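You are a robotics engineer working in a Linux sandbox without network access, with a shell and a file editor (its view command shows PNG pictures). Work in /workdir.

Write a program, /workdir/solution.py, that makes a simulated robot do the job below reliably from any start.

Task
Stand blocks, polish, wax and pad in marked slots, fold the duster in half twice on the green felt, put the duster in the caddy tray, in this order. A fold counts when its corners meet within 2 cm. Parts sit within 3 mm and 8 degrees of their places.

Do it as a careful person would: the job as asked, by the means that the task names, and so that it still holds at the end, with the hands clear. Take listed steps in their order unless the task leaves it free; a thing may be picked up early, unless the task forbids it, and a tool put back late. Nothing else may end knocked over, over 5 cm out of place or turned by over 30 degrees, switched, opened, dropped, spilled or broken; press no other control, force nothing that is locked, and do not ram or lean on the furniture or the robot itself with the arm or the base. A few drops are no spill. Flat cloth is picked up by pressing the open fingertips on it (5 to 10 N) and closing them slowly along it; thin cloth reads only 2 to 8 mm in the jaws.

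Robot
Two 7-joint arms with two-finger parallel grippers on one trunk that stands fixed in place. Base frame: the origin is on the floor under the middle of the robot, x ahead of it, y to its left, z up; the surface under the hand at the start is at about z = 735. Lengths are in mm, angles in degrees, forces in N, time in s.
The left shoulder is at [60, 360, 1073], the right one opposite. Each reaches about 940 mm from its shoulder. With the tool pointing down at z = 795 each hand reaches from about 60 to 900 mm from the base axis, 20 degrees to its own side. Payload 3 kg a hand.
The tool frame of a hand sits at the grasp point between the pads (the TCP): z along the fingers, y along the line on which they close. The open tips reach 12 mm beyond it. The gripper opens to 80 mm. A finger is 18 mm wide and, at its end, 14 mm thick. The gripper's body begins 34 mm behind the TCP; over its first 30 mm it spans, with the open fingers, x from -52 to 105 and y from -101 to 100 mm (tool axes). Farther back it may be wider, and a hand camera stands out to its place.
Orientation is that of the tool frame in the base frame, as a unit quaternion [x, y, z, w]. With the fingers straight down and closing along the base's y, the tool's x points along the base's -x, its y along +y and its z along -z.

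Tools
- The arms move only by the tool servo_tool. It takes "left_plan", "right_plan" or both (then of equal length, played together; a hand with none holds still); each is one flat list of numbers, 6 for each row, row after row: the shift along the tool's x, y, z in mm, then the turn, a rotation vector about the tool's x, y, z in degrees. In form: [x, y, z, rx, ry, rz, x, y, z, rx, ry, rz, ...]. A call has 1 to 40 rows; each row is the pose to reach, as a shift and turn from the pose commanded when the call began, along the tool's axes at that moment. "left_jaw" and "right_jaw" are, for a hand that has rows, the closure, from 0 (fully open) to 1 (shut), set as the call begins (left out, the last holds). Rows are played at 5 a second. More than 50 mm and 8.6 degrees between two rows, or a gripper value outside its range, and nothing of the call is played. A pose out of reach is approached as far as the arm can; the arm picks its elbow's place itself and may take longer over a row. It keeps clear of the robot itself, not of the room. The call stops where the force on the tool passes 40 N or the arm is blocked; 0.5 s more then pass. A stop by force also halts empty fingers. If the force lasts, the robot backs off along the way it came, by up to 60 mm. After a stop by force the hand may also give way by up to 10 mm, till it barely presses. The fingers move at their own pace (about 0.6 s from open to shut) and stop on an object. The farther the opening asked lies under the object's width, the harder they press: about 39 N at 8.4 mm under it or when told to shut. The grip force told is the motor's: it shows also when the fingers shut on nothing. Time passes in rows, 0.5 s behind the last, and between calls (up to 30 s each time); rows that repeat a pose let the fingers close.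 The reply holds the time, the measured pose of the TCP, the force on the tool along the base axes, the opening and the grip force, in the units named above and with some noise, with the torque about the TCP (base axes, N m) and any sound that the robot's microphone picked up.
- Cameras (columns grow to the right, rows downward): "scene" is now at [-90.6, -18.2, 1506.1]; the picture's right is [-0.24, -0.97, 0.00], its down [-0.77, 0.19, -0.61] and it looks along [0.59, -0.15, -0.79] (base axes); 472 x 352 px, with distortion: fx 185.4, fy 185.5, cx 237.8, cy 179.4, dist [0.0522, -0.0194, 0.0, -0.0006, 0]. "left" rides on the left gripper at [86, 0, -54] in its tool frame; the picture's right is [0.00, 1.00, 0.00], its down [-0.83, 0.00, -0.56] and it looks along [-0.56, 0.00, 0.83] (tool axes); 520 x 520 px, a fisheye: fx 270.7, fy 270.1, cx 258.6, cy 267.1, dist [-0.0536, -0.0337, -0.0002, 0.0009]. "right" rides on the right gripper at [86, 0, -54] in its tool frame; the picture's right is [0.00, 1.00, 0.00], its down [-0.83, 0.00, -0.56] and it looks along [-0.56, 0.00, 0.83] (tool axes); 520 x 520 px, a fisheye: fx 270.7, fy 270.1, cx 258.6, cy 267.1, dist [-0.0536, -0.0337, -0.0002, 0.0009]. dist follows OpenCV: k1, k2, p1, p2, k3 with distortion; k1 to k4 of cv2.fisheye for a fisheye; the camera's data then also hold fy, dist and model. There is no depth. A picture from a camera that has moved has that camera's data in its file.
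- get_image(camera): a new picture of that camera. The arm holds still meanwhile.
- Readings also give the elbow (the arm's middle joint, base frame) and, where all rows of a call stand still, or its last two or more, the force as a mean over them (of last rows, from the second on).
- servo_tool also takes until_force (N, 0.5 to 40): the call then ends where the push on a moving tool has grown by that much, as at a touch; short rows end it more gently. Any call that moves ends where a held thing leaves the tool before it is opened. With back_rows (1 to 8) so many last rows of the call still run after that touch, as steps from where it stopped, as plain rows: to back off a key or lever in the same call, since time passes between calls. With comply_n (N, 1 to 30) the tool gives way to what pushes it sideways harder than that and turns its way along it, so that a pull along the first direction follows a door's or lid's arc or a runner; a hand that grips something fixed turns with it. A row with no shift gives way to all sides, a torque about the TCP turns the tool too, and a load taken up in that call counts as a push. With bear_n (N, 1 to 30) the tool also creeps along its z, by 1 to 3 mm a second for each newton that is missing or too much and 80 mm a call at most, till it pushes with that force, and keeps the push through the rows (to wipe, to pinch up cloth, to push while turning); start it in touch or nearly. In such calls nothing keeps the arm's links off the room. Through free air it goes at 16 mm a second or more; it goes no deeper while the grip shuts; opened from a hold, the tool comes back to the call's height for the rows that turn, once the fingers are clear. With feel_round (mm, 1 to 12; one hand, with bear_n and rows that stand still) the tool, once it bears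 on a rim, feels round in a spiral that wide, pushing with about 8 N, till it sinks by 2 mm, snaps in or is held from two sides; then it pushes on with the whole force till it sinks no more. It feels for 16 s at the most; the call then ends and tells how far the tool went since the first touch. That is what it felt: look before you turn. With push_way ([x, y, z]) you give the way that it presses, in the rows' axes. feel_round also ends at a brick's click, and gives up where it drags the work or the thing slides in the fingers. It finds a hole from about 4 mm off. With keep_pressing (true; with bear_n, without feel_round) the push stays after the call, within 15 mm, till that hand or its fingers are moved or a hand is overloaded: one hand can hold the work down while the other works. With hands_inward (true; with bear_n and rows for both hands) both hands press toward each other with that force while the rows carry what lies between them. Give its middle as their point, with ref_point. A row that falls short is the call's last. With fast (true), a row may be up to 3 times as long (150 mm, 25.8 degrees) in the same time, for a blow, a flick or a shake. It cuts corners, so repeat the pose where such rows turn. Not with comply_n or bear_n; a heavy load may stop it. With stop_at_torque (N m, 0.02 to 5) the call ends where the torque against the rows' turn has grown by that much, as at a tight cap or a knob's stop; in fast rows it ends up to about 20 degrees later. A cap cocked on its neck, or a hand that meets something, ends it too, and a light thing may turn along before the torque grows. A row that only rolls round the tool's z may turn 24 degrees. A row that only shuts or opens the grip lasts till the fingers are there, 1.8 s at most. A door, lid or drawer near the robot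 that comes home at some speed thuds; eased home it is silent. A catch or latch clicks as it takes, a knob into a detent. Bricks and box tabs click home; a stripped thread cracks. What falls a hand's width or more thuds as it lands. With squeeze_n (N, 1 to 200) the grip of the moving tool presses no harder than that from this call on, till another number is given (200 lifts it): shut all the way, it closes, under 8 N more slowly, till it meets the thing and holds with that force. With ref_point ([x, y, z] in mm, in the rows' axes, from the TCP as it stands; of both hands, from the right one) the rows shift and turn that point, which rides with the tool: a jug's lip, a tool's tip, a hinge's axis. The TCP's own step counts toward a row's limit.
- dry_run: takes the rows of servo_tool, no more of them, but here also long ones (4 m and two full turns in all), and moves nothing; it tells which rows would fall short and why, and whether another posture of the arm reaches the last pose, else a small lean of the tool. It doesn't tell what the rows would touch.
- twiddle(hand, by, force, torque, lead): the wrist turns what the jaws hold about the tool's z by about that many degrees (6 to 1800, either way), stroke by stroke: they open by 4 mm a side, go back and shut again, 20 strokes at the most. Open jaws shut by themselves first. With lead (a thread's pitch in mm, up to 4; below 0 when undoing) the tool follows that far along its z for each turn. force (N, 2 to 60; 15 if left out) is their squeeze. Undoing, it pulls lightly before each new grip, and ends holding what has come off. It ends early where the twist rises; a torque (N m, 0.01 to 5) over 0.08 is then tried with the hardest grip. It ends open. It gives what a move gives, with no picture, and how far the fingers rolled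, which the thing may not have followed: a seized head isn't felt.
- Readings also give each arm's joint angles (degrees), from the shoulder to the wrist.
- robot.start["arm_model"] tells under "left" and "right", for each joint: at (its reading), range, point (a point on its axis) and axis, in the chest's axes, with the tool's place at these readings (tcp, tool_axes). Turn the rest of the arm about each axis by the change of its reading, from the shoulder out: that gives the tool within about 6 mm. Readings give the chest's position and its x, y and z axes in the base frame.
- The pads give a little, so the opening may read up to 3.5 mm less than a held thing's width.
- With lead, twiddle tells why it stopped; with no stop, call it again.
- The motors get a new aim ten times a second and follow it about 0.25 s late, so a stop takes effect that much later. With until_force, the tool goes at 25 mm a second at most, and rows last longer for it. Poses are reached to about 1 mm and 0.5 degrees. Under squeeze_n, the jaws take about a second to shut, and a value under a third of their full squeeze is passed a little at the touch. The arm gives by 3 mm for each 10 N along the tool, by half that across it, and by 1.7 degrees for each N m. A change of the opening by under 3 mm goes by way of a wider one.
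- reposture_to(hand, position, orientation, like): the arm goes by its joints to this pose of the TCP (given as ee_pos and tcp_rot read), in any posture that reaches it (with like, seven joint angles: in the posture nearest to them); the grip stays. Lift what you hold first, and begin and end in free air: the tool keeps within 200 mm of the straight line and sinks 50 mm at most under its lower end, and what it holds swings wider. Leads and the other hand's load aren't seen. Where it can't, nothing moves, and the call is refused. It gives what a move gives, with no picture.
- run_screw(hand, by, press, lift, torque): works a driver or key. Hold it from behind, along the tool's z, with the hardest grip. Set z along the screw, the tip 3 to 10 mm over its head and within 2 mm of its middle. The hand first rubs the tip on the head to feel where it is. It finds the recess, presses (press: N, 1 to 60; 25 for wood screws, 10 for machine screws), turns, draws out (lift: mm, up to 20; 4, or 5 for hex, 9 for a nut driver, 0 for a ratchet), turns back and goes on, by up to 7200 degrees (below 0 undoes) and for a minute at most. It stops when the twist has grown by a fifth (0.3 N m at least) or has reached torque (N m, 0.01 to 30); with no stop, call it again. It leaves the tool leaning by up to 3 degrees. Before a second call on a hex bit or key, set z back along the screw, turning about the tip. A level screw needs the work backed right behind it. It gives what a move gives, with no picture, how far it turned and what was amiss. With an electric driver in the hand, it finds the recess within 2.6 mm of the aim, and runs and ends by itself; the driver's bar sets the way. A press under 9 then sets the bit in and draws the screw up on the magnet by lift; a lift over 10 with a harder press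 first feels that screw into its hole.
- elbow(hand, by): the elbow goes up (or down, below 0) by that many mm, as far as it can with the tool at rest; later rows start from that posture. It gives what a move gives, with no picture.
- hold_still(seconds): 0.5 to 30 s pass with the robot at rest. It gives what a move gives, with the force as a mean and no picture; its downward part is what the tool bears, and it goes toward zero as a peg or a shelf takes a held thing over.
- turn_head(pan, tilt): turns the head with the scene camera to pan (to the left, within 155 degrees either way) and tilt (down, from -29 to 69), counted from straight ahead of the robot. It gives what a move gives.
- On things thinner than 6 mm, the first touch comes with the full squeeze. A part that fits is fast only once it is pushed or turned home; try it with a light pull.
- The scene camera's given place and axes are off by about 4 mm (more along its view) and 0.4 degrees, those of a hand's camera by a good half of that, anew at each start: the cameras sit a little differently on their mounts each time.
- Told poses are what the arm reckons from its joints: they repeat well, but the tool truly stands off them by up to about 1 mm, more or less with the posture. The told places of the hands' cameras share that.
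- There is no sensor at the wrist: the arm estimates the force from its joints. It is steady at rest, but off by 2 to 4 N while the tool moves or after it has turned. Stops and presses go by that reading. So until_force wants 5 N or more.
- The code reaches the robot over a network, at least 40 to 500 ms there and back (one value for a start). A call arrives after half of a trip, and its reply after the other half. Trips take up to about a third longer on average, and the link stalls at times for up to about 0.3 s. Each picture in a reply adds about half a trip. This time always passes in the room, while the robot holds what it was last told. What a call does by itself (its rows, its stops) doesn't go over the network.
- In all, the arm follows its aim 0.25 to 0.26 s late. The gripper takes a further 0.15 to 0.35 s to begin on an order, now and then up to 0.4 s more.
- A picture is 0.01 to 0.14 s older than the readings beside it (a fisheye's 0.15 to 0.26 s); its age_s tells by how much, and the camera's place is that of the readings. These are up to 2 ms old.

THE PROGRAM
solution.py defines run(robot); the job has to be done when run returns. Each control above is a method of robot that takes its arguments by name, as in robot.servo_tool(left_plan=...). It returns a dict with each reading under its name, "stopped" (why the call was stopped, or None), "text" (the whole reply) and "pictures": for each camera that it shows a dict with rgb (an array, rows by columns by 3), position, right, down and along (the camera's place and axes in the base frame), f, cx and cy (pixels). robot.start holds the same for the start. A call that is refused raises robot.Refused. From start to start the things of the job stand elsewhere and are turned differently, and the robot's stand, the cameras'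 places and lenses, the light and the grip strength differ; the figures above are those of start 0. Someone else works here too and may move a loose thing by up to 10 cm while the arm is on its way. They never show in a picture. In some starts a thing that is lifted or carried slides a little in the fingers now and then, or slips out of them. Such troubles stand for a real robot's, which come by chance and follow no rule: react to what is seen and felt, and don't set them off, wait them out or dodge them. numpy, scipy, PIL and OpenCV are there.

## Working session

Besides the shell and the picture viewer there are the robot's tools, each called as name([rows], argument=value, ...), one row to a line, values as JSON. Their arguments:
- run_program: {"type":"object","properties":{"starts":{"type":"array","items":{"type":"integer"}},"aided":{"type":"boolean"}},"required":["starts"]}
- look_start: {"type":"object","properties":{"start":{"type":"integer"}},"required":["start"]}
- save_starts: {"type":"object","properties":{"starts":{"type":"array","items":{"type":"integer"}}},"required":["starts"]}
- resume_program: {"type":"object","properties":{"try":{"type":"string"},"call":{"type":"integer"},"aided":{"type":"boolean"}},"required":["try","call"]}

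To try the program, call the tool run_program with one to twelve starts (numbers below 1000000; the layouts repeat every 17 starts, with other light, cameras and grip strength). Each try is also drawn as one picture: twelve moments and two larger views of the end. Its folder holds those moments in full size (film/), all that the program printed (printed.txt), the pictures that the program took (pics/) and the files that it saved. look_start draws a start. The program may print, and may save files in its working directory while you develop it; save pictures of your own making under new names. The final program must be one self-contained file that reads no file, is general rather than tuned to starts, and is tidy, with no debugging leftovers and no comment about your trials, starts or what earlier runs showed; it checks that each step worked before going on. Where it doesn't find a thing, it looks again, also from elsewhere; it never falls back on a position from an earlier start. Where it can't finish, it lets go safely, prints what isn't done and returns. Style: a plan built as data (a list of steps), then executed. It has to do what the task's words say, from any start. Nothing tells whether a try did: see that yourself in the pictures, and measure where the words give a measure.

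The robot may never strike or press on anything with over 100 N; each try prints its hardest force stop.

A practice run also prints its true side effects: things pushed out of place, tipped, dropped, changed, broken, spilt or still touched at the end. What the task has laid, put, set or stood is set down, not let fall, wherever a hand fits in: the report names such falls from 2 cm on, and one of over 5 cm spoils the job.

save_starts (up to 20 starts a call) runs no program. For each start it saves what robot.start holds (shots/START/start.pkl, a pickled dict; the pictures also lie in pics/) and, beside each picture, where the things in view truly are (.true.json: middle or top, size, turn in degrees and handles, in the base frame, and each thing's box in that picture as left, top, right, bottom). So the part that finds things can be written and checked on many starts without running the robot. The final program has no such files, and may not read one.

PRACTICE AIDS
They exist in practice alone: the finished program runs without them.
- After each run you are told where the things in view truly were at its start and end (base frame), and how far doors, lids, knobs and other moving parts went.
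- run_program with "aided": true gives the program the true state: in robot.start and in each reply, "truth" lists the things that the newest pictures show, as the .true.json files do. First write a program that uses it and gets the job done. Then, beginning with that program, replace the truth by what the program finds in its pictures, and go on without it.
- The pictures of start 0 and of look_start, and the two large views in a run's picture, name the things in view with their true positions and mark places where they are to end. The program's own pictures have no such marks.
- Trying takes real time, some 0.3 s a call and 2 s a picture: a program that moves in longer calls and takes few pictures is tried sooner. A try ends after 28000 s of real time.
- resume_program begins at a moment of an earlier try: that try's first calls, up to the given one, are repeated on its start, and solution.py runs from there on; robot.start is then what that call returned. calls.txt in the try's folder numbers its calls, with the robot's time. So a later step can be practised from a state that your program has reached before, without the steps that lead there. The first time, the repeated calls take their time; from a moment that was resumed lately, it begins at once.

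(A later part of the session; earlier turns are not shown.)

```bash
cd /workdir/dev/src; cat 55_stand.py 90_plan.py
```

```text
# ---------------------------------------------------------------- standing the parts in the caddy

@dataclass
class Grasp:
    hand: str
    hold: Pose      # the tool in the part's frame
    width: float
    final: bool     # whether the part can go into its slot held like this

    @property
    def opening(self):
        return self.width + 14.0


class Stander:
    """Stands parts in their slots. Only the right hand reaches those; other grasps bring a part to the felt first."""

    def __init__(self, arms, bench):
        self.arms, self.bench = arms, bench
        self.misses = []

    def stand(self, parts):
        """Stands the parts in their slots, the handiest first."""
        bench = self.bench
        for _ in range(8 + 5 * len(parts)):
            loose = [part for part in parts if not bench.is_seated(part)]
            unplaced = set(PARTS) - set(bench.poses)
            if not loose:
                return
            if unplaced.issuperset(loose) or unplaced - bench.unseen:
                bench.survey()
                if not any(part in bench.poses for part in loose):
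                    raise StepFailed(f"the {loose[0].name} is nowhere to be seen")
                continue
            for block in set(BLOCKS).intersection(bench.poses) - bench.ends_known:
                if bench.poses[block].tilt > 45:
                    bench.tell_ends(block)
            part, grasp = self.next_move([part for part in loose if part in bench.poses])
            if not grasp:
                self.nudge(part)
            elif self.pick(part, grasp):
                if part in loose and grasp.final:
                    self.insert(part, grasp)
                else:
                    self.set_aside(part, grasp)
        loose = [part.name for part in parts if not bench.is_seated(part)]
        if loose:
            raise StepFailed(f"the {loose[0]} would not go into its slot")

    def next_move(self, wanted):
        """A wanted part and a grasp for it or, where all are hemmed in, a neighbour to take out of the way."""
        bench = self.bench
        rated = [(merit - 0.03 * bench.slots[part.name][1], part, grasp)
                 for part in wanted for merit, grasp in self.grasps(part)]
        for part, pose in ({} if rated else bench.poses).items():
            distance = min(norm(pose.place - bench.poses[other].place) for other in wanted)
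            if distance < 170 and not bench.is_seated(part):
                rated += [(merit - 0.3 * distance, part, grasp) for merit, grasp in self.grasps(part)]
        return max(rated, key=lambda move: move[0], default=(0, wanted[0], None))[1:]

    @staticmethod
    def holds(part, fallen, lean):
        """Poses of the tool on a part, each with the width between the jaws, whether it suits the slot, and a merit."""
        for yaw in range(0, 360, 90 if part in BLOCKS else 10):
            depth, width = part.SIZE[:2][::-1 if yaw % 180 else 1] if part in BLOCKS else (part.width, part.width)
            for slant, higher in itertools.product({0, lean, -28, 28}, (0, 6)):
                yield (tool_pose((part.grip_height + higher) * UP, yaw, slant), width, slant == lean,
                       -higher - 12 * (abs(slant) > lean))
            # A fallen part is taken above its middle, so that the fingertips stay off the table.
            for slant, merit in {-38: -3, -46: -2, 54: -5, -90: -25, 90: -25}.items() if fallen else ():
                upwards = np.sign(slant) * way(yaw)
                over = 9.0 if part in BLOCKS else 5.5
                yield tool_pose(at(over * upwards, part.grip_height - 1), yaw, slant), width, False, merit
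                if abs(slant) == 90 and not part.cap:
                    shallow = tool_pose(at((depth / 2 + 1) * upwards, part.middle), yaw, slant)
                    yield shallow @ Pose(np.zeros(3), spin(90)), part.length, False, -34
                    if part in BLOCKS:
                        yield shallow, width, False, -32

    def grasps(self, part):
        """The ways to take the part as it stands or lies, each with its merit."""
        bench, pose, others = self.bench, self.levelled(part, self.bench.poses[part]), self.bench.others(part)
        # Over a slot close to the shoulder the hand has to lean away from the robot.
        lean = 12 if stretch("right", tool_pose(at(bench.seat(part).place, TRAVEL_Z))) < 235 else 0
        hands = HANDS if pose.place[1] > -150 else ["right"]
        for hold, width, suits, merit in self.holds(part, pose.tilt > 15, lean):
            tool = pose @ hold
            for hand in hands if tool.tilt > 122 else ():
                grasp = Grasp(hand, hold, width, suits and hand == "right" and width == part.width)
                room = hand_clearance(tool, grasp.opening, others)
                if room > 3.0 and bench.fits(hand, tool, grasp.opening) and in_reach(hand, tool.at_height(TRAVEL_Z)):
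                    twist = abs(yaw_of(hand, tool) - (90.0 if part not in BLOCKS and hand == "right" else 0.0))
                    missed = sum(hand == other and norm(tool.place - miss.place) < 15
                                 and norm(turn_vector(tool.axes.T @ miss.axes)) < 25 for other, miss in self.misses)
                    yield (merit + min(room, 14) + 0.5 * min(hand_clearance(tool, grasp.opening, bench.duster), 12)
                           + 9 * grasp.final - 0.012 * twist - 15 * missed
                           - 0.1 * max(abs(stretch(hand, tool) - 485) - 155, 0)), grasp

    def nudge(self, part):
        """Presses shut fingers on a part that no grasp has room for, and draws it away from what hems it in."""
        arms, bench = self.arms, self.bench
        hand = "right" if bench.poses[part].place[1] < 50 else "left"
        arms.make_room_for(hand)
        bench.recheck(part, bench.view_from(hand, Pose(at(bench.poses[part].place, TABLE_Z), np.eye(3)), (-50, 0, 230)))
        if part not in bench.poses or any(self.grasps(part)):
            return
        points = bench.poses.pop(part)(part.skin)
        relief, outwards = bench.relief(), way(np.arange(0, 360, 15))
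        hemmed = [(relief.top[relief.cells(points[:, :2] + 25 * out)] > points[:, 2] + 3).mean() for out in outwards]
        away = at(unit(1e-4 * (bench.felt.place - points[0])[:2] - hemmed @ outwards), 0.0)
        tool = tool_pose(at(points.mean(0), points[:, 2].max() + TIP + 12), wrap(heading(away) + 90, 180))
        if stretch(hand, tool) < 240:
            tool = tool.nudged(np.r_[0, 0, 0, 20 * across(unit((tool.place - SHOULDER[hand])[:2])), 0])
        if arms.travel({hand: tool.at_height(TRAVEL_Z)}, 0.4 * part.width) and not arms.touch(hand, tool):
            arms.grip([hand], None, 8, bear_n=4.0)
            arms.move({hand: arms.pose(hand).shifted(40 * away)}, 4.0, bear_n=4.0)
        arms.move({hand: arms.pose(hand).at_height(TRAVEL_Z)}, 20.0)

    @staticmethod
    def levelled(part, pose):
        """The pose with a slight tilt taken out, which a part at rest hasn't, and a round part's roll too."""
        if isinstance(part, Round) and pose.tilt > 15:
            pose = pose @ Pose(np.zeros(3), spin(heading(pose.axes[2])))
        nearest = pose.axes.T[abs(pose.axes[2]).argmax()]
        error = np.degrees(np.cross(nearest * np.sign(nearest[2]), UP))
        middle = Pose(40 * UP, np.eye(3))
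        return (pose @ middle).nudged(np.r_[0, 0, 0, error]) @ middle.inverse if norm(error) < 4 else pose

    def pick(self, part, grasp):
        """Looks at the part from close above, then takes it. Tells whether the hand holds it."""
        arms, bench, hand = self.arms, self.bench, grasp.hand
        arms.make_room_for(hand)
        planned = self.levelled(part, bench.poses[part]) @ grasp.hold
        self.misses.append((hand, planned))
        if not arms.travel({hand: planned.at_height(TRAVEL_Z)}, grasp.opening):
            return False
        known = set(bench.poses)
        bench.recheck_around(part, arms.look(hand))
        if set(bench.poses) != known:
            return False
        pose = self.levelled(part, bench.poses[part])
        tool = pose @ grasp.hold
        if (norm(tool.place - planned.place) > 12 or norm(turn_vector(tool.axes.T @ planned.axes)) > 15
                or hand_clearance(tool, grasp.opening, bench.others(part)) < 2.0):
            return False
        del bench.poses[part]
        way_out = UP - tool.axes[2, 1] * tool.axes[:, 1]
        above = tool.shifted(way_out / way_out[2] * (pose(part.skin)[:, 2].max() + TIP + 12 - tool.place[2]))
        arms.move({hand: above.at_height(TRAVEL_Z - 5)})
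        if not arms.follow({hand: line(arms.pose(hand), above, 5.0) + line(above, tool, 5.0)}, until_force=8.0):
            arms.grip([hand], 0.0, squeeze_n=part.squeeze)
            if abs(arms.opening(hand) - grasp.width + 1) < 3.5:
                grasp.hold = pose.inverse @ arms.pose(hand)
                self.misses.pop()
                return True
            arms.grip([hand], max(grasp.opening, arms.opening(hand) + 10))
        arms.move({hand: above.at_height(TRAVEL_Z)}, 20.0)
        return False

    def is_holding(self, grasp):
        return abs(self.arms.opening(grasp.hand) - grasp.width + 1) < 5.0

    def carry(self, part, grasp, goal):
        """Takes the held part over the goal (a pose of the tool), low and round things. Tells if it's still held."""
        arms, hand, relief = self.arms, grasp.hand, self.bench.relief()
        start = arms.pose(hand)
        turning = [start, *swing(hand, start, goal)]
        route = [Pose(place, np.eye(3)) for place in at(self.bench.route(relief, start.place, goal.place, 17.0), 0.0)]
        count = max(len(turning), len(route)) - 1
        path = [Pose(there.place, turned.axes) for there, turned in zip(*(arms.spread(p, count) for p in (route, turning)))]
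        points = np.vstack([grasp.hold.inverse(part.skin), hand_points(grasp.width) - 10 * UP])
        tops = relief.widened(12.0)
        tops += np.where(tops > FELT_Z + 2, 22.0, 14.0)
        heights = np.array([(tops[relief.cells(pose(points))] - pose(points)[:, 2]).max() for pose in path])
        heights = ndimage.maximum_filter1d(heights, 3)
        path = [pose.at_height((heights - 15.0 * abs(np.arange(count + 1) - i)).max()) for i, pose in enumerate(path)]
        stopped = arms.follow({hand: line(start, path[0], 17.0) + path[1:] + path[-1:]})
        if stopped and self.is_holding(grasp):
            arms.move({hand: arms.pose(hand).at_height(heights.max() + 20)}, 20.0)
            arms.move({hand: goal.at_height(heights.max() + 20)}, 20.0)
        if part.cap and abs(arms.opening(hand) - part.cap[0]) < 2.0 < grasp.width - part.cap[0]:
            grasp.width, grasp.hold = part.cap[0], grasp.hold.at_height(part.cap[1])
            return self.carry(part, grasp, goal)
        if not self.is_holding(grasp):
            arms.let_go(hand)
            return False
        return True

    def measure_hold(self, part, grasp, view):
        """Corrects, from a picture, how the part sits in the jaws. Tells whether it was seen there."""
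        def fitted(guess, sigma):
            pose, support = part.fit([view], [view.field], guess, sigma, view.tool.axes, (4, 3, 2.5),
                                     grasp.hold.place[2])
            return support * part.likeness([view], [view.field], pose)[0], pose

        fits = [fitted(view.tool @ grasp.hold.inverse, (1.5, 1, 0.5, 1, 2, 1.5))]
        if fits[0][0] < 0.7:
            shifts = at(grid(np.arange(-16, 17, 1.5), np.arange(-9, 25, 1.5)).reshape(-1, 2), 0.0)[:, (0, 2, 1)]
            shifts, leans = shifts @ view.tool.axes.T, np.arange(-24, 25, 3)
            leaning = [view.tool @ Pose(np.zeros(3), turn((0, lean, 0))) @ grasp.hold.inverse for lean in leans]
            scores = np.array([part.likeness([view], [view.field], pose, shifts) for pose in leaning])
            for i in {len(leans) // 2, *np.argsort(-scores.max(1))[:4]}:
                merit, pose = fitted(leaning[i].shifted(shifts[scores[i].argmax()]), (2, 1, 2, 1, 3, 1.5))
                fits.append((merit * (0.82 - abs(leans[i]) / 120), pose))
        merit, pose = max(fits, key=lambda fit: fit[0])
        if merit > 0.12:
            # Distance along the line of sight is what a picture tells least well: small changes of it are dropped.
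            sunk = view.tool.inverse(pose.place)[2] - grasp.hold.inverse.place[2]
            if abs(sunk) < 3.5:
                pose = pose.shifted(view.tool.axes @ (0.6, 0.0, -1.0) * sunk)
            grasp.hold = pose.inverse @ view.tool
        return merit > 0.12

    def tool_for(self, part, grasp, goal, yaw):
        """The tool's pose that brings the held part to the goal, with the part turned so as to come nearest to yaw."""
        off = wrap(yaw + 90.0 - heading((goal @ grasp.hold).axes[:, 1]))
        twist = off if isinstance(part, Round) else 180.0 * round(off / 180.0)
        return goal @ Pose(np.zeros(3), spin(twist)) @ grasp.hold

    def over_slot(self, part, grasp, gap):
        """The tool's pose at which the part's foot is that far over the rim of its slot."""
        yaw = heading(self.bench.caddy.axes[:, 0]) + (90.0 if isinstance(part, Round) else 0.0)
        return self.tool_for(part, grasp, self.bench.seat(part), yaw).shifted((Caddy.SLOT_DEPTH + gap) * UP)

    def sight(self, part, grasp):
        """Measures the held part and the caddy in one picture. Tells whether both were seen."""
        view = self.arms.look(grasp.hand)
        return (self.measure_hold(part, grasp, view)
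                and self.bench.track_caddy(view, [(view.tool @ grasp.hold.inverse)(part.skin)]))

    def insert(self, part, grasp):
        """Stands the held part in its slot or, failing that, on the felt."""
        arms, hand = self.arms, grasp.hand
        self.carry(part, grasp, self.over_slot(part, grasp, 0.0))
        for aside in ((0, 0), (0, 0), (1.0, 0.6), (-1.0, -0.6), (-0.7, 0.8), (0.7, -0.8)):
            if not self.line_up(part, grasp):
                break
            if self.try_slot(part, grasp, aside):
                self.leave_in_slot(part, grasp)
                return
            arms.move({hand: self.over_slot(part, grasp, 9.0)}, 15.0)
        if self.is_holding(grasp):
            self.set_aside(part, grasp)
            self.bench.poses.pop(part, None)
        else:
            arms.let_go(hand)

    def leave_in_slot(self, part, grasp):
        """Opens the jaws as far as the neighbours allow, lifts the hand off and looks at the result."""
        arms, hand, others = self.arms, grasp.hand, self.bench.others(part)
        for height in (arms.pose(hand).place[2] + 14, TRAVEL_Z + 10):
            roomy = [more for more in (16, 22, 30) if hand_clearance(arms.pose(hand), grasp.width + more, others) > 2]
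            arms.grip([hand], grasp.width + max(roomy, default=8))
            arms.move({hand: arms.pose(hand).at_height(height)}, 20.0)
        self.bench.check_seated(part, arms.look(hand))

    def line_up(self, part, grasp):
        """Brings the held part close over its slot by sight. Tells whether that worked."""
        arms, hand = self.arms, grasp.hand
        for _ in range(5):
            if not self.is_holding(grasp):
                break
            if not self.sight(part, grasp):
                arms.move({hand: arms.pose(hand).at_height(min(arms.pose(hand).place[2] + 60, TABLE_Z + 270))}, 20.0)
                continue
            goal = self.over_slot(part, grasp, 9.0)
            off = goal.place - arms.pose(hand).place
            if norm(off[:2]) < 3.5 and abs(off[2]) < 16.0:
                return True
            if norm(off[:2]) < 8.0 or self.carry(part, grasp, goal):
                arms.move({hand: goal}, 15.0)
        return False

    def try_slot(self, part, grasp, aside):
        """Lowers the part, a little aside of where its slot was seen if asked. Tells whether it went in."""
        arms, hand = self.arms, grasp.hand

        def depth():
            return self.over_slot(part, grasp, 0.0).place[2] - arms.pose(hand).place[2]

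        def sunk_to(goal):
            return arms.pose(hand).shifted((depth() - goal) * UP)

        arms.trim(hand, self.over_slot(part, grasp, 2.5) @ Pose(at(aside, 0.0), np.eye(3)))
        entered, home = sunk_to(3.5), Caddy.SLOT_DEPTH + 4.0
        arms.follow({hand: line(arms.pose(hand), entered, 1.5) + line(entered, sunk_to(home), 3.0)}, until_force=7.0)
        for force in (10.0, 14.0):
            if 3.0 < depth() < Caddy.SLOT_DEPTH - 2.0:
                arms.touch(hand, sunk_to(home), force, 3.0)
        if abs(depth()) < 4.0:
            grasp.hold = grasp.hold.shifted(-depth() * UP)
        return depth() > Caddy.SLOT_DEPTH - 9.0 and self.is_holding(grasp)

    def set_aside(self, part, grasp):
        """Stands the held part on a free spot of the felt; held from its side, it is laid there, top to the right."""
        arms, bench, hand = self.arms, self.bench, grasp.hand
        others = np.vstack([bench.duster, bench.others(), bench.caddy.place])
        rests = [Pose(np.zeros(3), spin(yaw)) for yaw in range(-180, 180, 30)]
        if grasp.hold.tilt < 110:
            lying = tool_pose(np.zeros(3)) @ grasp.hold.inverse
            rests = [Pose(-lying(part.skin)[:, 2].min() * UP, spin(yaw - heading(lying.axes[:, 2]))) @ lying
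                     for yaw in (-120, -90, -60, 90)]
        rated = []
        for spot in bench.felt(at(grid(np.arange(-120, 121, 30), np.arange(-90, 121, 30)).reshape(-1, 2), 0.0)):
            room = norm((others - spot)[:, :2]).min()
            for goal in (rest.shifted(spot) for rest in rests):
                tool, now = goal @ grasp.hold, arms.pose(hand)
                if 300 < stretch(hand, tool) < 660 and bench.fits(hand, tool, grasp.opening):
                    effort = abs(yaw_of(hand, tool) - yaw_of(hand, now)) + norm(spot - now.place)
                    rated.append((min(room, 110) + 4 * min(hand_clearance(tool, grasp.opening, others), 25)
                                  - 0.05 * effort, goal))
        rated.sort(key=lambda pair: -pair[0])
        goal = next((goal for _, goal in rated[:200:8] if arms.can_reach(hand, goal @ grasp.hold)), None)
        if not goal:
            self.misses.append((hand, arms.pose(hand)))
            arms.let_go(hand)
        elif self.carry(part, grasp, goal @ grasp.hold):
            arms.move({hand: (goal @ grasp.hold).shifted(14 * UP)}, 15.0)
            if abs(arms.let_go(hand) - (goal @ grasp.hold).place[2]) < 5.0:
                bench.poses[part] = goal
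# ---------------------------------------------------------------- the plan

@dataclass
class Step:
    name: str
    action: Callable[[], None]  # checks its own result and raises StepFailed where that is amiss
    back: int = 0               # how many steps before it have to be done again after it has failed


def build_plan(bench, stander, folder):
    return [
        Step("find the felt and the caddy", bench.find_furniture),
        Step("stand the sanding blocks in their slots", partial(stander.stand, BLOCKS)),
        *(Step(f"stand the {part.name} in its slot", partial(stander.stand, [part])) for part in (POLISH, WAX, PAD)),
        Step("spread the duster on the felt", folder.spread),
        Step("fold the duster in half", folder.fold_once, back=1),
        Step("fold the duster in half again", folder.fold_twice, back=2),
        Step("put the duster in the tray", folder.put_away, back=3),
    ]


def execute(plan, recover, retries=6):
    """Does the steps in their order, going back after a failure. Gives the steps that are left undone."""
    index = 0
    while index < len(plan) and retries >= 0:
        step = plan[index]
        try:
            step.action()
            print(f"Done: {step.name}.")
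            index += 1
        except StepFailed as failure:
            print(f"Failed to {step.name}: {failure}.")
            recover()
            index, retries = index - step.back, retries - 1
    return plan[index:]


def run(robot):
    arms = Arms(robot)
    bench = Bench(arms)
    folder = Folder(arms, bench)
    for step in execute(build_plan(bench, Stander(arms, bench), folder), folder.set_down):
        print(f"Not done: {step.name}.")
    arms.park(*HANDS)
```

```bash
cd /workdir/dev; cat mk.sh x_drop.py x_parts.py x_c.py; ./mk.sh dbg.py x_drop.py x_parts.py; cat src/50_bench.py
```

```text
#!/bin/bash
# mk.sh [extra files]: builds ../solution.py from src/ plus development extras
cd /workdir/dev; python3 - "$@" <<'PY'
import glob, sys
s = '\n\n\n'.join(open(f).read().strip('\n') for f in sorted(glob.glob('src/*.py')) + sys.argv[1:] + (['tail.py'] if sys.argv[1:] else [])) + '\n'
compile(s, 'solution.py', 'exec'); open('../solution.py', 'w').write(s); print(s.count('\n'), 'lines')
PY
date
# test harness: opens the jaws at some point of a carry
_carry = Stander.carry; _done = set(); _follow = Arms.follow
def _dropping_follow(self, paths, *a, **k):
    job = _S.pop('drop', None)
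    if not job: return _follow(self, paths, *a, **k)
    part, bench, rng = job; (h, path), = paths.items()
    ys = np.array([bench.caddy.inverse(p.place)[1] for p in path])
    lo, hi = (-200, 150) if rng.random() < .75 else (150, 400)
    c = np.flatnonzero((ys > lo) & (ys < hi)); c = c[c > 3]; i = rng.choice(c) if len(c) else len(path) - 2
    if _follow(self, {h: path[:i + 1]}): return 'x'
    tip = rng.random() < .5
    if tip: self.move({h: self.pose(h).nudged(np.r_[0, 0, 6, 22 * way(rng.uniform(0, 360)), 0])})
    self.grip([h], self.opening(h) + 14); self.move({h: self.pose(h).at_height(900)}); self.grip([h], 0)
    _log('DROPPED', part.name, tip, bench.caddy.inverse(self.pose(h).place).round(), _tr(part)); return 'dropped'
Arms.follow = _dropping_follow
def _dropper(self, part, grasp, goal):
    rng = np.random.default_rng(int(abs(self.arms.pose(grasp.hand).place).sum() * 10))
    if part not in _done and grasp.final and goal.place[1] < self.bench.felt.place[1] - 200:
        _done.add(part)
        if rng.random() < (.4 if part in BLOCKS else 1 if part is POLISH else .6): _S['drop'] = (part, self.bench, rng)
    return _carry(self, part, grasp, goal)
Stander.carry = _dropper
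_nm = Stander.next_move
def _limit(self, *a):
    if self.arms.readings['time'] > 1100: raise TimeoutError('parts time limit')
    return _nm(self, *a)
Stander.next_move = _limit
def run(robot):
    arms = Arms(robot); bench = Bench(arms); st = Stander(arms, bench)
    bench.find_furniture()
    try:
        for p in (BLOCKS,[POLISH],[WAX],[PAD]): st.stand(p)
    except StepFailed as e: print(e)
    arms.make_room_for('right'); arms.park(*HANDS)
    arms.grip(HANDS, 80)
# cloth tracing and experiment helpers
def D(): return _S['truth']['duster']
def OC(): return np.array(D()['own_corners'],float)
def dl(tag):
    if 'duster' not in _S['truth']: return _log(tag)
    d=D(); c=OC(); _log(tag,'open',d['lies_open'],'top',d['top_z'],str(c.astype(int).tolist()).replace(' ',''),' '.join('%d%d:%d'%(j,i,norm(c[i]-c[j])) for i in range(4) for j in range(i)))
def F(arms,h): return np.array(arms.readings[h+'_contact_force'])
def jaws(arms,hs=HANDS): return [(arms.opening(h),arms.readings[h+'_grip_force']) for h in hs]
def setup(robot,felt=(514,-106),err=(3.552, 0.589, -1.928, -0.099, 0.0, 0.281)):
    arms=Arms(robot); b=Bench(arms); _S['arms']=arms
    b.felt=Pose(at(felt,FELT_Z),np.eye(3)); b.caddy=Pose(at(np.add(felt,(28,-330)),Caddy.TOP_Z),np.eye(3))
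    b.slots=dict(zip([p.name for p in PARTS],Caddy.SLOTS+[h for h,_ in Caddy.HOLES])); b.poses={p:b.seat(p) for p in PARTS}
    arms.mount_error["right"]=np.array(err)
    return arms,b,Folder(arms,b)
_flook=Folder.outline
def overview(self,*a,**k):
    o=_flook(self,*a,**k); dl('look %.2f'%o.share)
    if o.share>.1:
        t=np.array([c.tip for c in o.quad(180)])
        _log('  ',' '.join('(%d,%d)a%d/%.1f'%(*c.tip,c.angle,c.likeness) for c in o.corners),'sides',norm(t-np.roll(t,-1,0)).round(),[(a.tip.astype(int),b.tip.astype(int)) for a,b in o.near_sides()],'FLAT' if o.is_flat else '')
    return o
Folder.outline=overview
def _t2(cls,name,after):
    f=getattr(cls,name)
    def g(self,*a,**k):
        r=f(self,*a,**k); _log(name,_fmt(r),after(self,*a)); return r
    setattr(cls,name,g)
_t2(ClothHands,'shut',lambda s,t,*a:(jaws(s.arms,t),[s.arms.pose(h).place.round() for h in t]))
_t2(ClothHands,'tauten',lambda s,*a:jaws(s.arms))
_t2(Folder,'hang_up',lambda s,*a:'span %d'%s.hands.span()[1])
_t2(ClothHands,'lay',lambda s,*a:jaws(s.arms))
_t2(Bench,'measure_caddy',lambda s:('ERR',s.felt.place[:2].round().tolist(),s.arms.mount_error['right'].round(3).tolist()))
_print=print
def print(*a,**k):
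    if k: return _print(*a,**k)
    _log('>>',*a)
    if not str(a[0]).startswith('Done'): _print(*a)
def _see(f,t):
    if _S.get('see'): f.arms.look(_S['see']); dl(t); _log('    ',jaws(f.arms),[float(f.arms.pose(h).place[2]) for h in HANDS])
_t2(ClothHands,'reach',lambda s,t,*a:[F(s.arms,h) for h in t])
_look0=Folder.look
def _guard(self,*a):
    if self.arms.readings['time']-_S.setdefault('t0',self.arms.readings['time'])>_S.get('limit',600): raise TimeoutError('cloth time limit')
    return _look0(self,*a)
Folder.look=_guard

def _watch(name):
    f=getattr(Folder,name)
    def g(self,*a,**k):
        _S['see']='right'
        try: return f(self,*a,**k)
        finally: _S['see']=None
    setattr(Folder,name,g)
_watch('put_away')
def _after(name):
    f=getattr(ClothHands,name)
    def g(self,*a,**k):
        r=f(self,*a,**k)
        if _S.get('see'):
            _S['see']='right' if self.arms.pose('right').place[2]<950 else 'left'; _see(self,'after '+name)
        return r
    setattr(ClothHands,name,g)
for _n in ('shut',): _after(_n)
2261 lines
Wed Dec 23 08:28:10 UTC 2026
# ---------------------------------------------------------------- what is where

FOUND, SURE = 0.25, 0.42  # the likeness from which a part counts as seen, and as seen for certain


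class Relief:
    """The heights of all that stands on the table, on a grid of spots."""
    CELL = 4.0

    def __init__(self, spots, clouds):
        self.origin, self.ground, self.top = spots[0, 0, :2], spots[..., 2], spots[..., 2].copy()
        for cloud in clouds:
            np.maximum.at(self.top, self.cells(cloud), cloud[:, 2])

    def cells(self, points, every=1):
        cells = np.clip((points[..., :2] - self.origin) / self.CELL + 0.5, 0, np.subtract(self.top.shape, 1))
        return tuple(np.moveaxis(cells.astype(int) // every, -1, 0))

    def widened(self, margin):
        return cv2.dilate(self.top, cv2.getStructuringElement(cv2.MORPH_ELLIPSE, (2 * int(margin / self.CELL) + 1,) * 2))

    def depth_within(self, points):
        """How far inside the hull of the points each spot lies."""
        mask = np.zeros(self.top.shape, np.uint8)
        cv2.fillConvexPoly(mask, cv2.convexHull(np.column_stack(self.cells(points)[::-1]).astype(np.int32)), 1)
        return ndimage.distance_transform_edt(mask) * self.CELL

    def route(self, start, end, step, floor, pits):
        """Points, a step apart, of a short way within the hull of the floor that keeps off tall things and pits."""
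        inside = self.depth_within(np.vstack([floor[:, :2], start[:2] + 45 * way(np.arange(0, 360, 45))]))
        cost = (1 + 5 * ramp(inside, 60, 0) + 50 * (inside == 0) + 4 * sum(self.depth_within(pit) > 0 for pit in pits)
                + sum(self.widened(margin) - self.ground for margin in (20, 32, 44, 56)) / 30)[::3, ::3]
        moves = list(itertools.product((-1, 0, 1), repeat=2))
        left = np.full(cost.shape, np.inf)
        left[self.cells(end, 3)] = 0.0
        for _ in range(sum(cost.shape)):
            left[1:-1, 1:-1] = np.min([np.roll(left, m, (0, 1)) + cost * np.hypot(*m) for m in moves], 0)[1:-1, 1:-1]
        cells = [np.array(self.cells(start, 3))]
        while 0 < left[tuple(cells[-1])] < np.inf:
            cells.append(min(cells[-1] + moves, key=lambda cell: left[tuple(cell)]))
        points = np.vstack([start[:2], self.origin + (np.array(cells)[1:-1] * 3 + 1) * self.CELL, end[:2]])
        for _ in range(4):
            points[1:-1] = (points[:-2] + points[1:-1] + points[2:]) / 3
        along = np.r_[0.0, np.cumsum(norm(np.diff(points, axis=0)))]
        marks = np.linspace(0, along[-1], int(along[-1] / step) + 2)
        return np.column_stack([np.interp(marks, along, coordinate) for coordinate in points.T])


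class Bench:
    """Where the felt, the caddy and the parts are, as last seen."""

    def __init__(self, arms):
        self.arms = arms
        self.felt = self.caddy = None
        self.slots = {}
        self.poses = {}
        self.unseen = set()
        self.ends_known = set()
        self.refuted = []
        self.duster = np.zeros((0, 3))

    def find_furniture(self):
        """Finds the felt and the caddy, and measures the right camera's mounting against the caddy."""
        arms = self.arms
        views = [arms.view(camera, arms.robot.start) for camera in arms.robot.start["pictures"]]
        for x, y in ((None, None), (330, 330), (480, 200), (380, 520)):
            if x:
                arms.travel({hand: camera_pose((x, y * SIDE[hand], TABLE_Z + 430), 0, 15) for hand in HANDS})
                views = [arms.look(camera) for camera in ("scene", *HANDS)]
            self.felt, self.caddy = find_felt(views), Caddy.find(views)
            if self.felt and self.caddy and self.measure_caddy():
                return
        raise StepFailed("the felt and the caddy were not both found")

    def measure_caddy(self):
        arms = self.arms
        arms.make_room_for("right")
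        views = [self.view_from("right", self.caddy, eye, yaw, pitch) for eye, yaw, pitch in
                 (((-130, 0, 190), 0, 20), ((-80, 70, 160), -70, 0), ((-80, -70, 160), 80, 0))]
        pose, mount_error, support = Caddy.calibrate(views, Caddy.find(views) or self.caddy)
        if support < 0.6:
            return False
        self.caddy, arms.mount_error["right"] = pose, mount_error
        self.slots = Caddy.read_labels(views, pose, PARTS)
        return True

    def view_from(self, hand, frame, eye, yaw=0.0, pitch=15.0):
        """A picture from a place given in a frame on the table."""
        self.arms.travel({hand: frame @ camera_pose(eye, yaw, pitch)}, FULLY_OPEN)
        return self.arms.look(hand)

    def ground(self, points):
        """The points, brought to the height of what lies under them: table, felt, caddy or tray."""
        on_felt, on_caddy = (frame.inverse(at(points, 0.0))[..., :2] for frame in (self.felt, self.caddy))
        return at(points, np.select(
            [(abs(on_caddy - Caddy.TRAY[:2]) < Caddy.TRAY_SIZE / 2).all(-1), (abs(on_caddy) < Caddy.SIZE / 2).all(-1),
             (abs(on_felt) < FELT_SIDE / 2).all(-1)], [Caddy.TOP_Z + Caddy.TRAY[2], Caddy.TOP_Z, FELT_Z], TABLE_Z))

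    def spots(self, middle, half_x, half_y):
        return self.ground(middle[:2] + grid(np.arange(-half_x, half_x, 4), np.arange(-half_y, half_y, 4)))

    def seat(self, part):
        """The pose of the part when it stands in its slot."""
        return self.caddy @ Pose(at(self.slots[part.name], -Caddy.SLOT_DEPTH), np.eye(3))

    def is_seated(self, part):
        pose = self.poses.get(part)
        return bool(pose) and pose.tilt < 6 and norm(pose.place - self.seat(part).place) < 5.0

    def clouds(self, but=None):
        return {part: pose(part.skin) for part, pose in self.poses.items() if part is not but}

    def others(self, part=None):
        """Points of all parts but this one."""
        return np.vstack([np.zeros((0, 3)), *self.clouds(but=part).values()])

    def relief(self):
        spots = self.spots(self.felt.place, 420, 640)
        tray = self.caddy(at(Caddy.TRAY[:2] + grid(*(np.arange(-half, half, 3) for half in Caddy.TRAY_SIZE / 2)), 0.0))
        return Relief(spots, [*self.clouds().values(), self.duster + 30 * UP, tray.reshape(-1, 3)])

    def route(self, relief, start, end, step):
        floor = np.vstack([self.felt(rectangle_edges(0.0, FELT_SIDE)[:, :3]),
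                           self.caddy(rectangle_edges(0.0, Caddy.SIZE)[:, :3])])
        pits = [self.caddy(at(middle + 32 * way(np.arange(0, 360, 45)), 0.0)) for middle in self.slots.values()]
        return relief.route(start, end, step, floor, pits)

    def fits(self, hand, tool, opening):
        """Whether the hand can be there: within reach, off the ground, and with the wrist over the table."""
        if not in_reach(hand, tool) or self.felt.inverse(tool((0, 0, -310)))[0] > 320:
            return False
        points = tool(hand_points(opening))
        return (points - self.ground(points))[:, 2].min() > 2.0

    def clear_for(self, view, part, pose):
        """Where the picture doesn't show things that would hide the part at this pose: other parts and the caddy."""
        eye, points = view.eye.place, pose(part.skin)
        clear = self.clear_at(view, part, points.mean(0))
        at_rim = points + (eye - points) * ((Caddy.TOP_Z - points[:, 2:]) / (eye[2] - points[:, 2:]))
        hidden = (points[:, 2] < Caddy.TOP_Z - 1) & (self.ground(at_rim)[:, 2] == Caddy.TOP_Z)
        if hidden.mean() < 0.15 or hidden.all():
            return clear * (not hidden.all())
        return clear * cv2.dilate(view.silhouette(points[~hidden]), np.ones((9, 9), np.uint8))

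    def clear_at(self, view, part, place):
        """Where the picture isn't taken up by other parts that are nearer than the place."""
        far = norm(place - view.eye.place)
        return view.clear_of(cloud for cloud in self.clouds(but=part).values()
                             if norm(cloud.mean(0) - view.eye.place) < far and norm(cloud.mean(0) - place) < 150)

    def survey(self):
        """Looks over the table for all loose parts, from further places while one isn't seen."""
        rounds = [[("left", (-150, 290, 290)), ("left", (20, 220, 290)), ("right", (-90, 40, 280)),
                   ("right", (10, -170, 260)), ("right", (-150, -230, 270)), ("right", (-70, -380, 270))],
                  [("right", (40, 100, 210)), ("left", (-180, 170, 210)), ("left", (-30, 360, 210))]]
        missing = [part for part in PARTS if not self.is_seated(part)]
        spots, views = self.spots(self.felt.place, 360, 520), []
        for part in missing:
            self.poses.pop(part, None)
        for stations, enough in zip(rounds, (SURE, FOUND)):
            for hand, eye in stations:
                self.arms.make_room_for(hand)
                views.append(self.view_from(hand, self.felt, eye))
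            for (find, least), part in itertools.product(((self.search, 0.5), (self.hunt, enough)), missing):
                if part not in self.poses:
                    self.note(part, *find(part, views, spots), least)
            self.unseen = set(PARTS) - set(self.poses)
            if not self.unseen:
                break
        self.duster = duster_cloud(views, spots, self.clouds().values())

    def note(self, part, pose, likeness, enough):
        if likeness > enough:
            self.poses[part] = pose
            self.ends_known.discard(part)

    def credit(self, part, views, pose):
        """The likeness of a pose; less where a close look has refuted it, and none where the part couldn't rest."""
        points, others = pose(part.skin), self.others(part)
        middle, lowest = points.mean(0), points[:, 2].min()
        under = np.vstack([self.ground(points), others, self.duster])
        if (norm(others - middle).min(initial=99) < 8 or lowest < TABLE_Z - 7
                or lowest > under[norm((under - middle)[:, :2]) < 45, 2].max() + 8):
            return 0.0
        doubts = sum(other is part and norm(place - middle) < 20 for other, place in self.refuted)
        views = closest_views(views, middle)
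        return 0.8 ** doubts * part.agreement(views, [self.clear_for(view, part, pose) for view in views], pose)

    def search(self, part, views, spots):
        """The likeliest upright pose of a part, on the spots or in its slot, and its likeness."""
        poses = [part.search(views, spots)[0]] + [self.seat(part)] * (len(views) > 1)
        return max(((pose, self.credit(part, views, pose)) for pose in poses), key=lambda match: match[1])

    def hunt(self, part, views, spots):
        """The likeliest pose of a part that may lie or lean anywhere, and its likeness."""
        found, promising = [(self.seat(part), self.credit(part, views, self.seat(part)))], []
        for place in part.lumps(views, spots):
            near = closest_views(views, place)
            clears = [self.clear_at(view, part, place) for view in near]
            pose, likeness = part.settle(near, clears, self.ground(place), part.rests, 16.0)
            found.append((pose, self.credit(part, near, pose)))
            promising += [(place, near, clears)] * (likeness > 0.1)
        for rise, (place, near, clears) in itertools.product((0, -14, 14), promising):
            if all(likeness < 0.5 for _, likeness in found):
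                pose, _ = part.tumble(near, clears, place + rise * UP)
                witnesses = sum(view.shows(pose(part.middle * UP)) for view in near)
                found.append((pose, 0.44 * min(witnesses, 2) * self.credit(part, near, pose)))
        return max(found, key=lambda match: match[1])

    def tell_ends(self, block):
        """Looks at an end of a fallen block, to learn which of the two is its printed top."""
        pose = self.poses[block]
        ways = [pose, pose @ Pose(block.height * UP, turn((0, 180, 0)))]
        looks = [(hand, camera_pose(at(way_up(150 * UP), TRAVEL_Z + 65), yaw, 12.0), i)
                 for hand in HANDS for i, way_up in enumerate(ways)
                 for yaw in heading(-way_up.axes[:, 2]) + np.array([-50, 0, 50])]
        hand, tool, i = min(looks, key=lambda look: 1000 * (not in_reach(*look[:2])) + abs(stretch(*look[:2]) - 480)
                            + abs(yaw_of(*look[:2])))
        self.arms.make_room_for(hand)
        self.arms.travel({hand: tool}, FULLY_OPEN)
        view = self.arms.look(hand)
        seen, _ = block.fit([view], [self.clear_for(view, block, pose)], ways[i], (5, 5, 0, 0, 0, 6))
        self.poses[block] = ways[i if block.shows_print(view, seen) else 1 - i]
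        self.ends_known.add(block)

    def recheck(self, part, view):
        """Corrects a loose part's pose from a close picture, or forgets it if the part is not about there."""
        pose = self.poses.pop(part)
        clears, middle = [self.clear_for(view, part, pose)], pose(part.skin).mean(0)
        pose, _ = part.fit([view], clears, pose, (5, 5, 0, 0, 0, 6), reaches=(12, 8, 5, 3))
        pose, support = part.fit([view], clears, pose, (2, 2, 0.5, 1, 1, 2), reaches=(4, 2.5))
        if support > 0.5 and part.agreement([view], clears, pose) > FOUND:
            self.poses[part] = pose
        else:
            self.refuted.append((part, middle))
            self.note(part, *self.search(part, [view], self.spots(middle, 130, 130)), SURE)

    def recheck_around(self, target, view):
        """Rechecks a part and those of its loose neighbours that the picture shows well."""
        middle = self.poses[target].place
        for part, pose in list(self.poses.items()):
            near = norm(pose.place - middle) < 130 and not self.is_seated(part)
            if part is target or near and sample(self.clear_for(view, part, pose), view.project(pose(part.skin))).mean() > 0.9:
                self.recheck(part, view)

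    def track_caddy(self, view, held=()):
        """Corrects the caddy's pose, and that of the parts in it, from a picture. Tells whether it was seen."""
        seated = [part for part in PARTS if self.is_seated(part)]
        hidden_by = [cloud[cloud[:, 2] > Caddy.TOP_Z - 4] for part, cloud in self.clouds().items() if part in seated]
        pose, support = Caddy.track(view, self.caddy, [*hidden_by, *held])
        if support < 0.6:
            pose, support = Caddy.track(view, Caddy.find([view]) or self.caddy, held)
            support *= 1 + 0.07 * len(seated)
        if support < 0.6:
            return False
        self.caddy = pose
        self.poses.update({part: self.seat(part) for part in seated})
        return True

    def check_seated(self, part, view):
        """Looks whether the part stands at the bottom of its slot, and notes it if so."""
        self.poses[part] = self.seat(part)
        self.track_caddy(view)
        seat = self.poses.pop(part)
        clears = [self.clear_for(view, part, seat)]
        pose, _ = part.fit([view], clears, seat, (1, 1, 3, 1, 1, 1))
        if norm(pose.place - seat.place) < 4.0 and part.agreement([view], clears, pose) > FOUND:
            self.poses[part] = seat


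def closest_views(views, place):
    return sorted(views, key=lambda view: (not view.shows(place), norm(view.eye.place - place)))[:3]


def duster_cloud(views, spots, parts):
    """Points of the duster: where all pictures that see a point show yellow, away from the parts."""
    points = at(spots[::2, ::2].reshape(-1, 3), TABLE_Z + 12)
    for view in views:
        pixels = view.project(points)
        points = points[sample(view.colour("yellow"), pixels) + 0.5 > sample(view.clear, pixels)]
    points = points[sum(sample(view.clear, view.project(points)) for view in views) > 1.5]
    for cloud in parts:
        points = points[norm((points - cloud.mean(0))[:, :2]) > 28]
    return np.vstack([points, points + 25 * UP])
```

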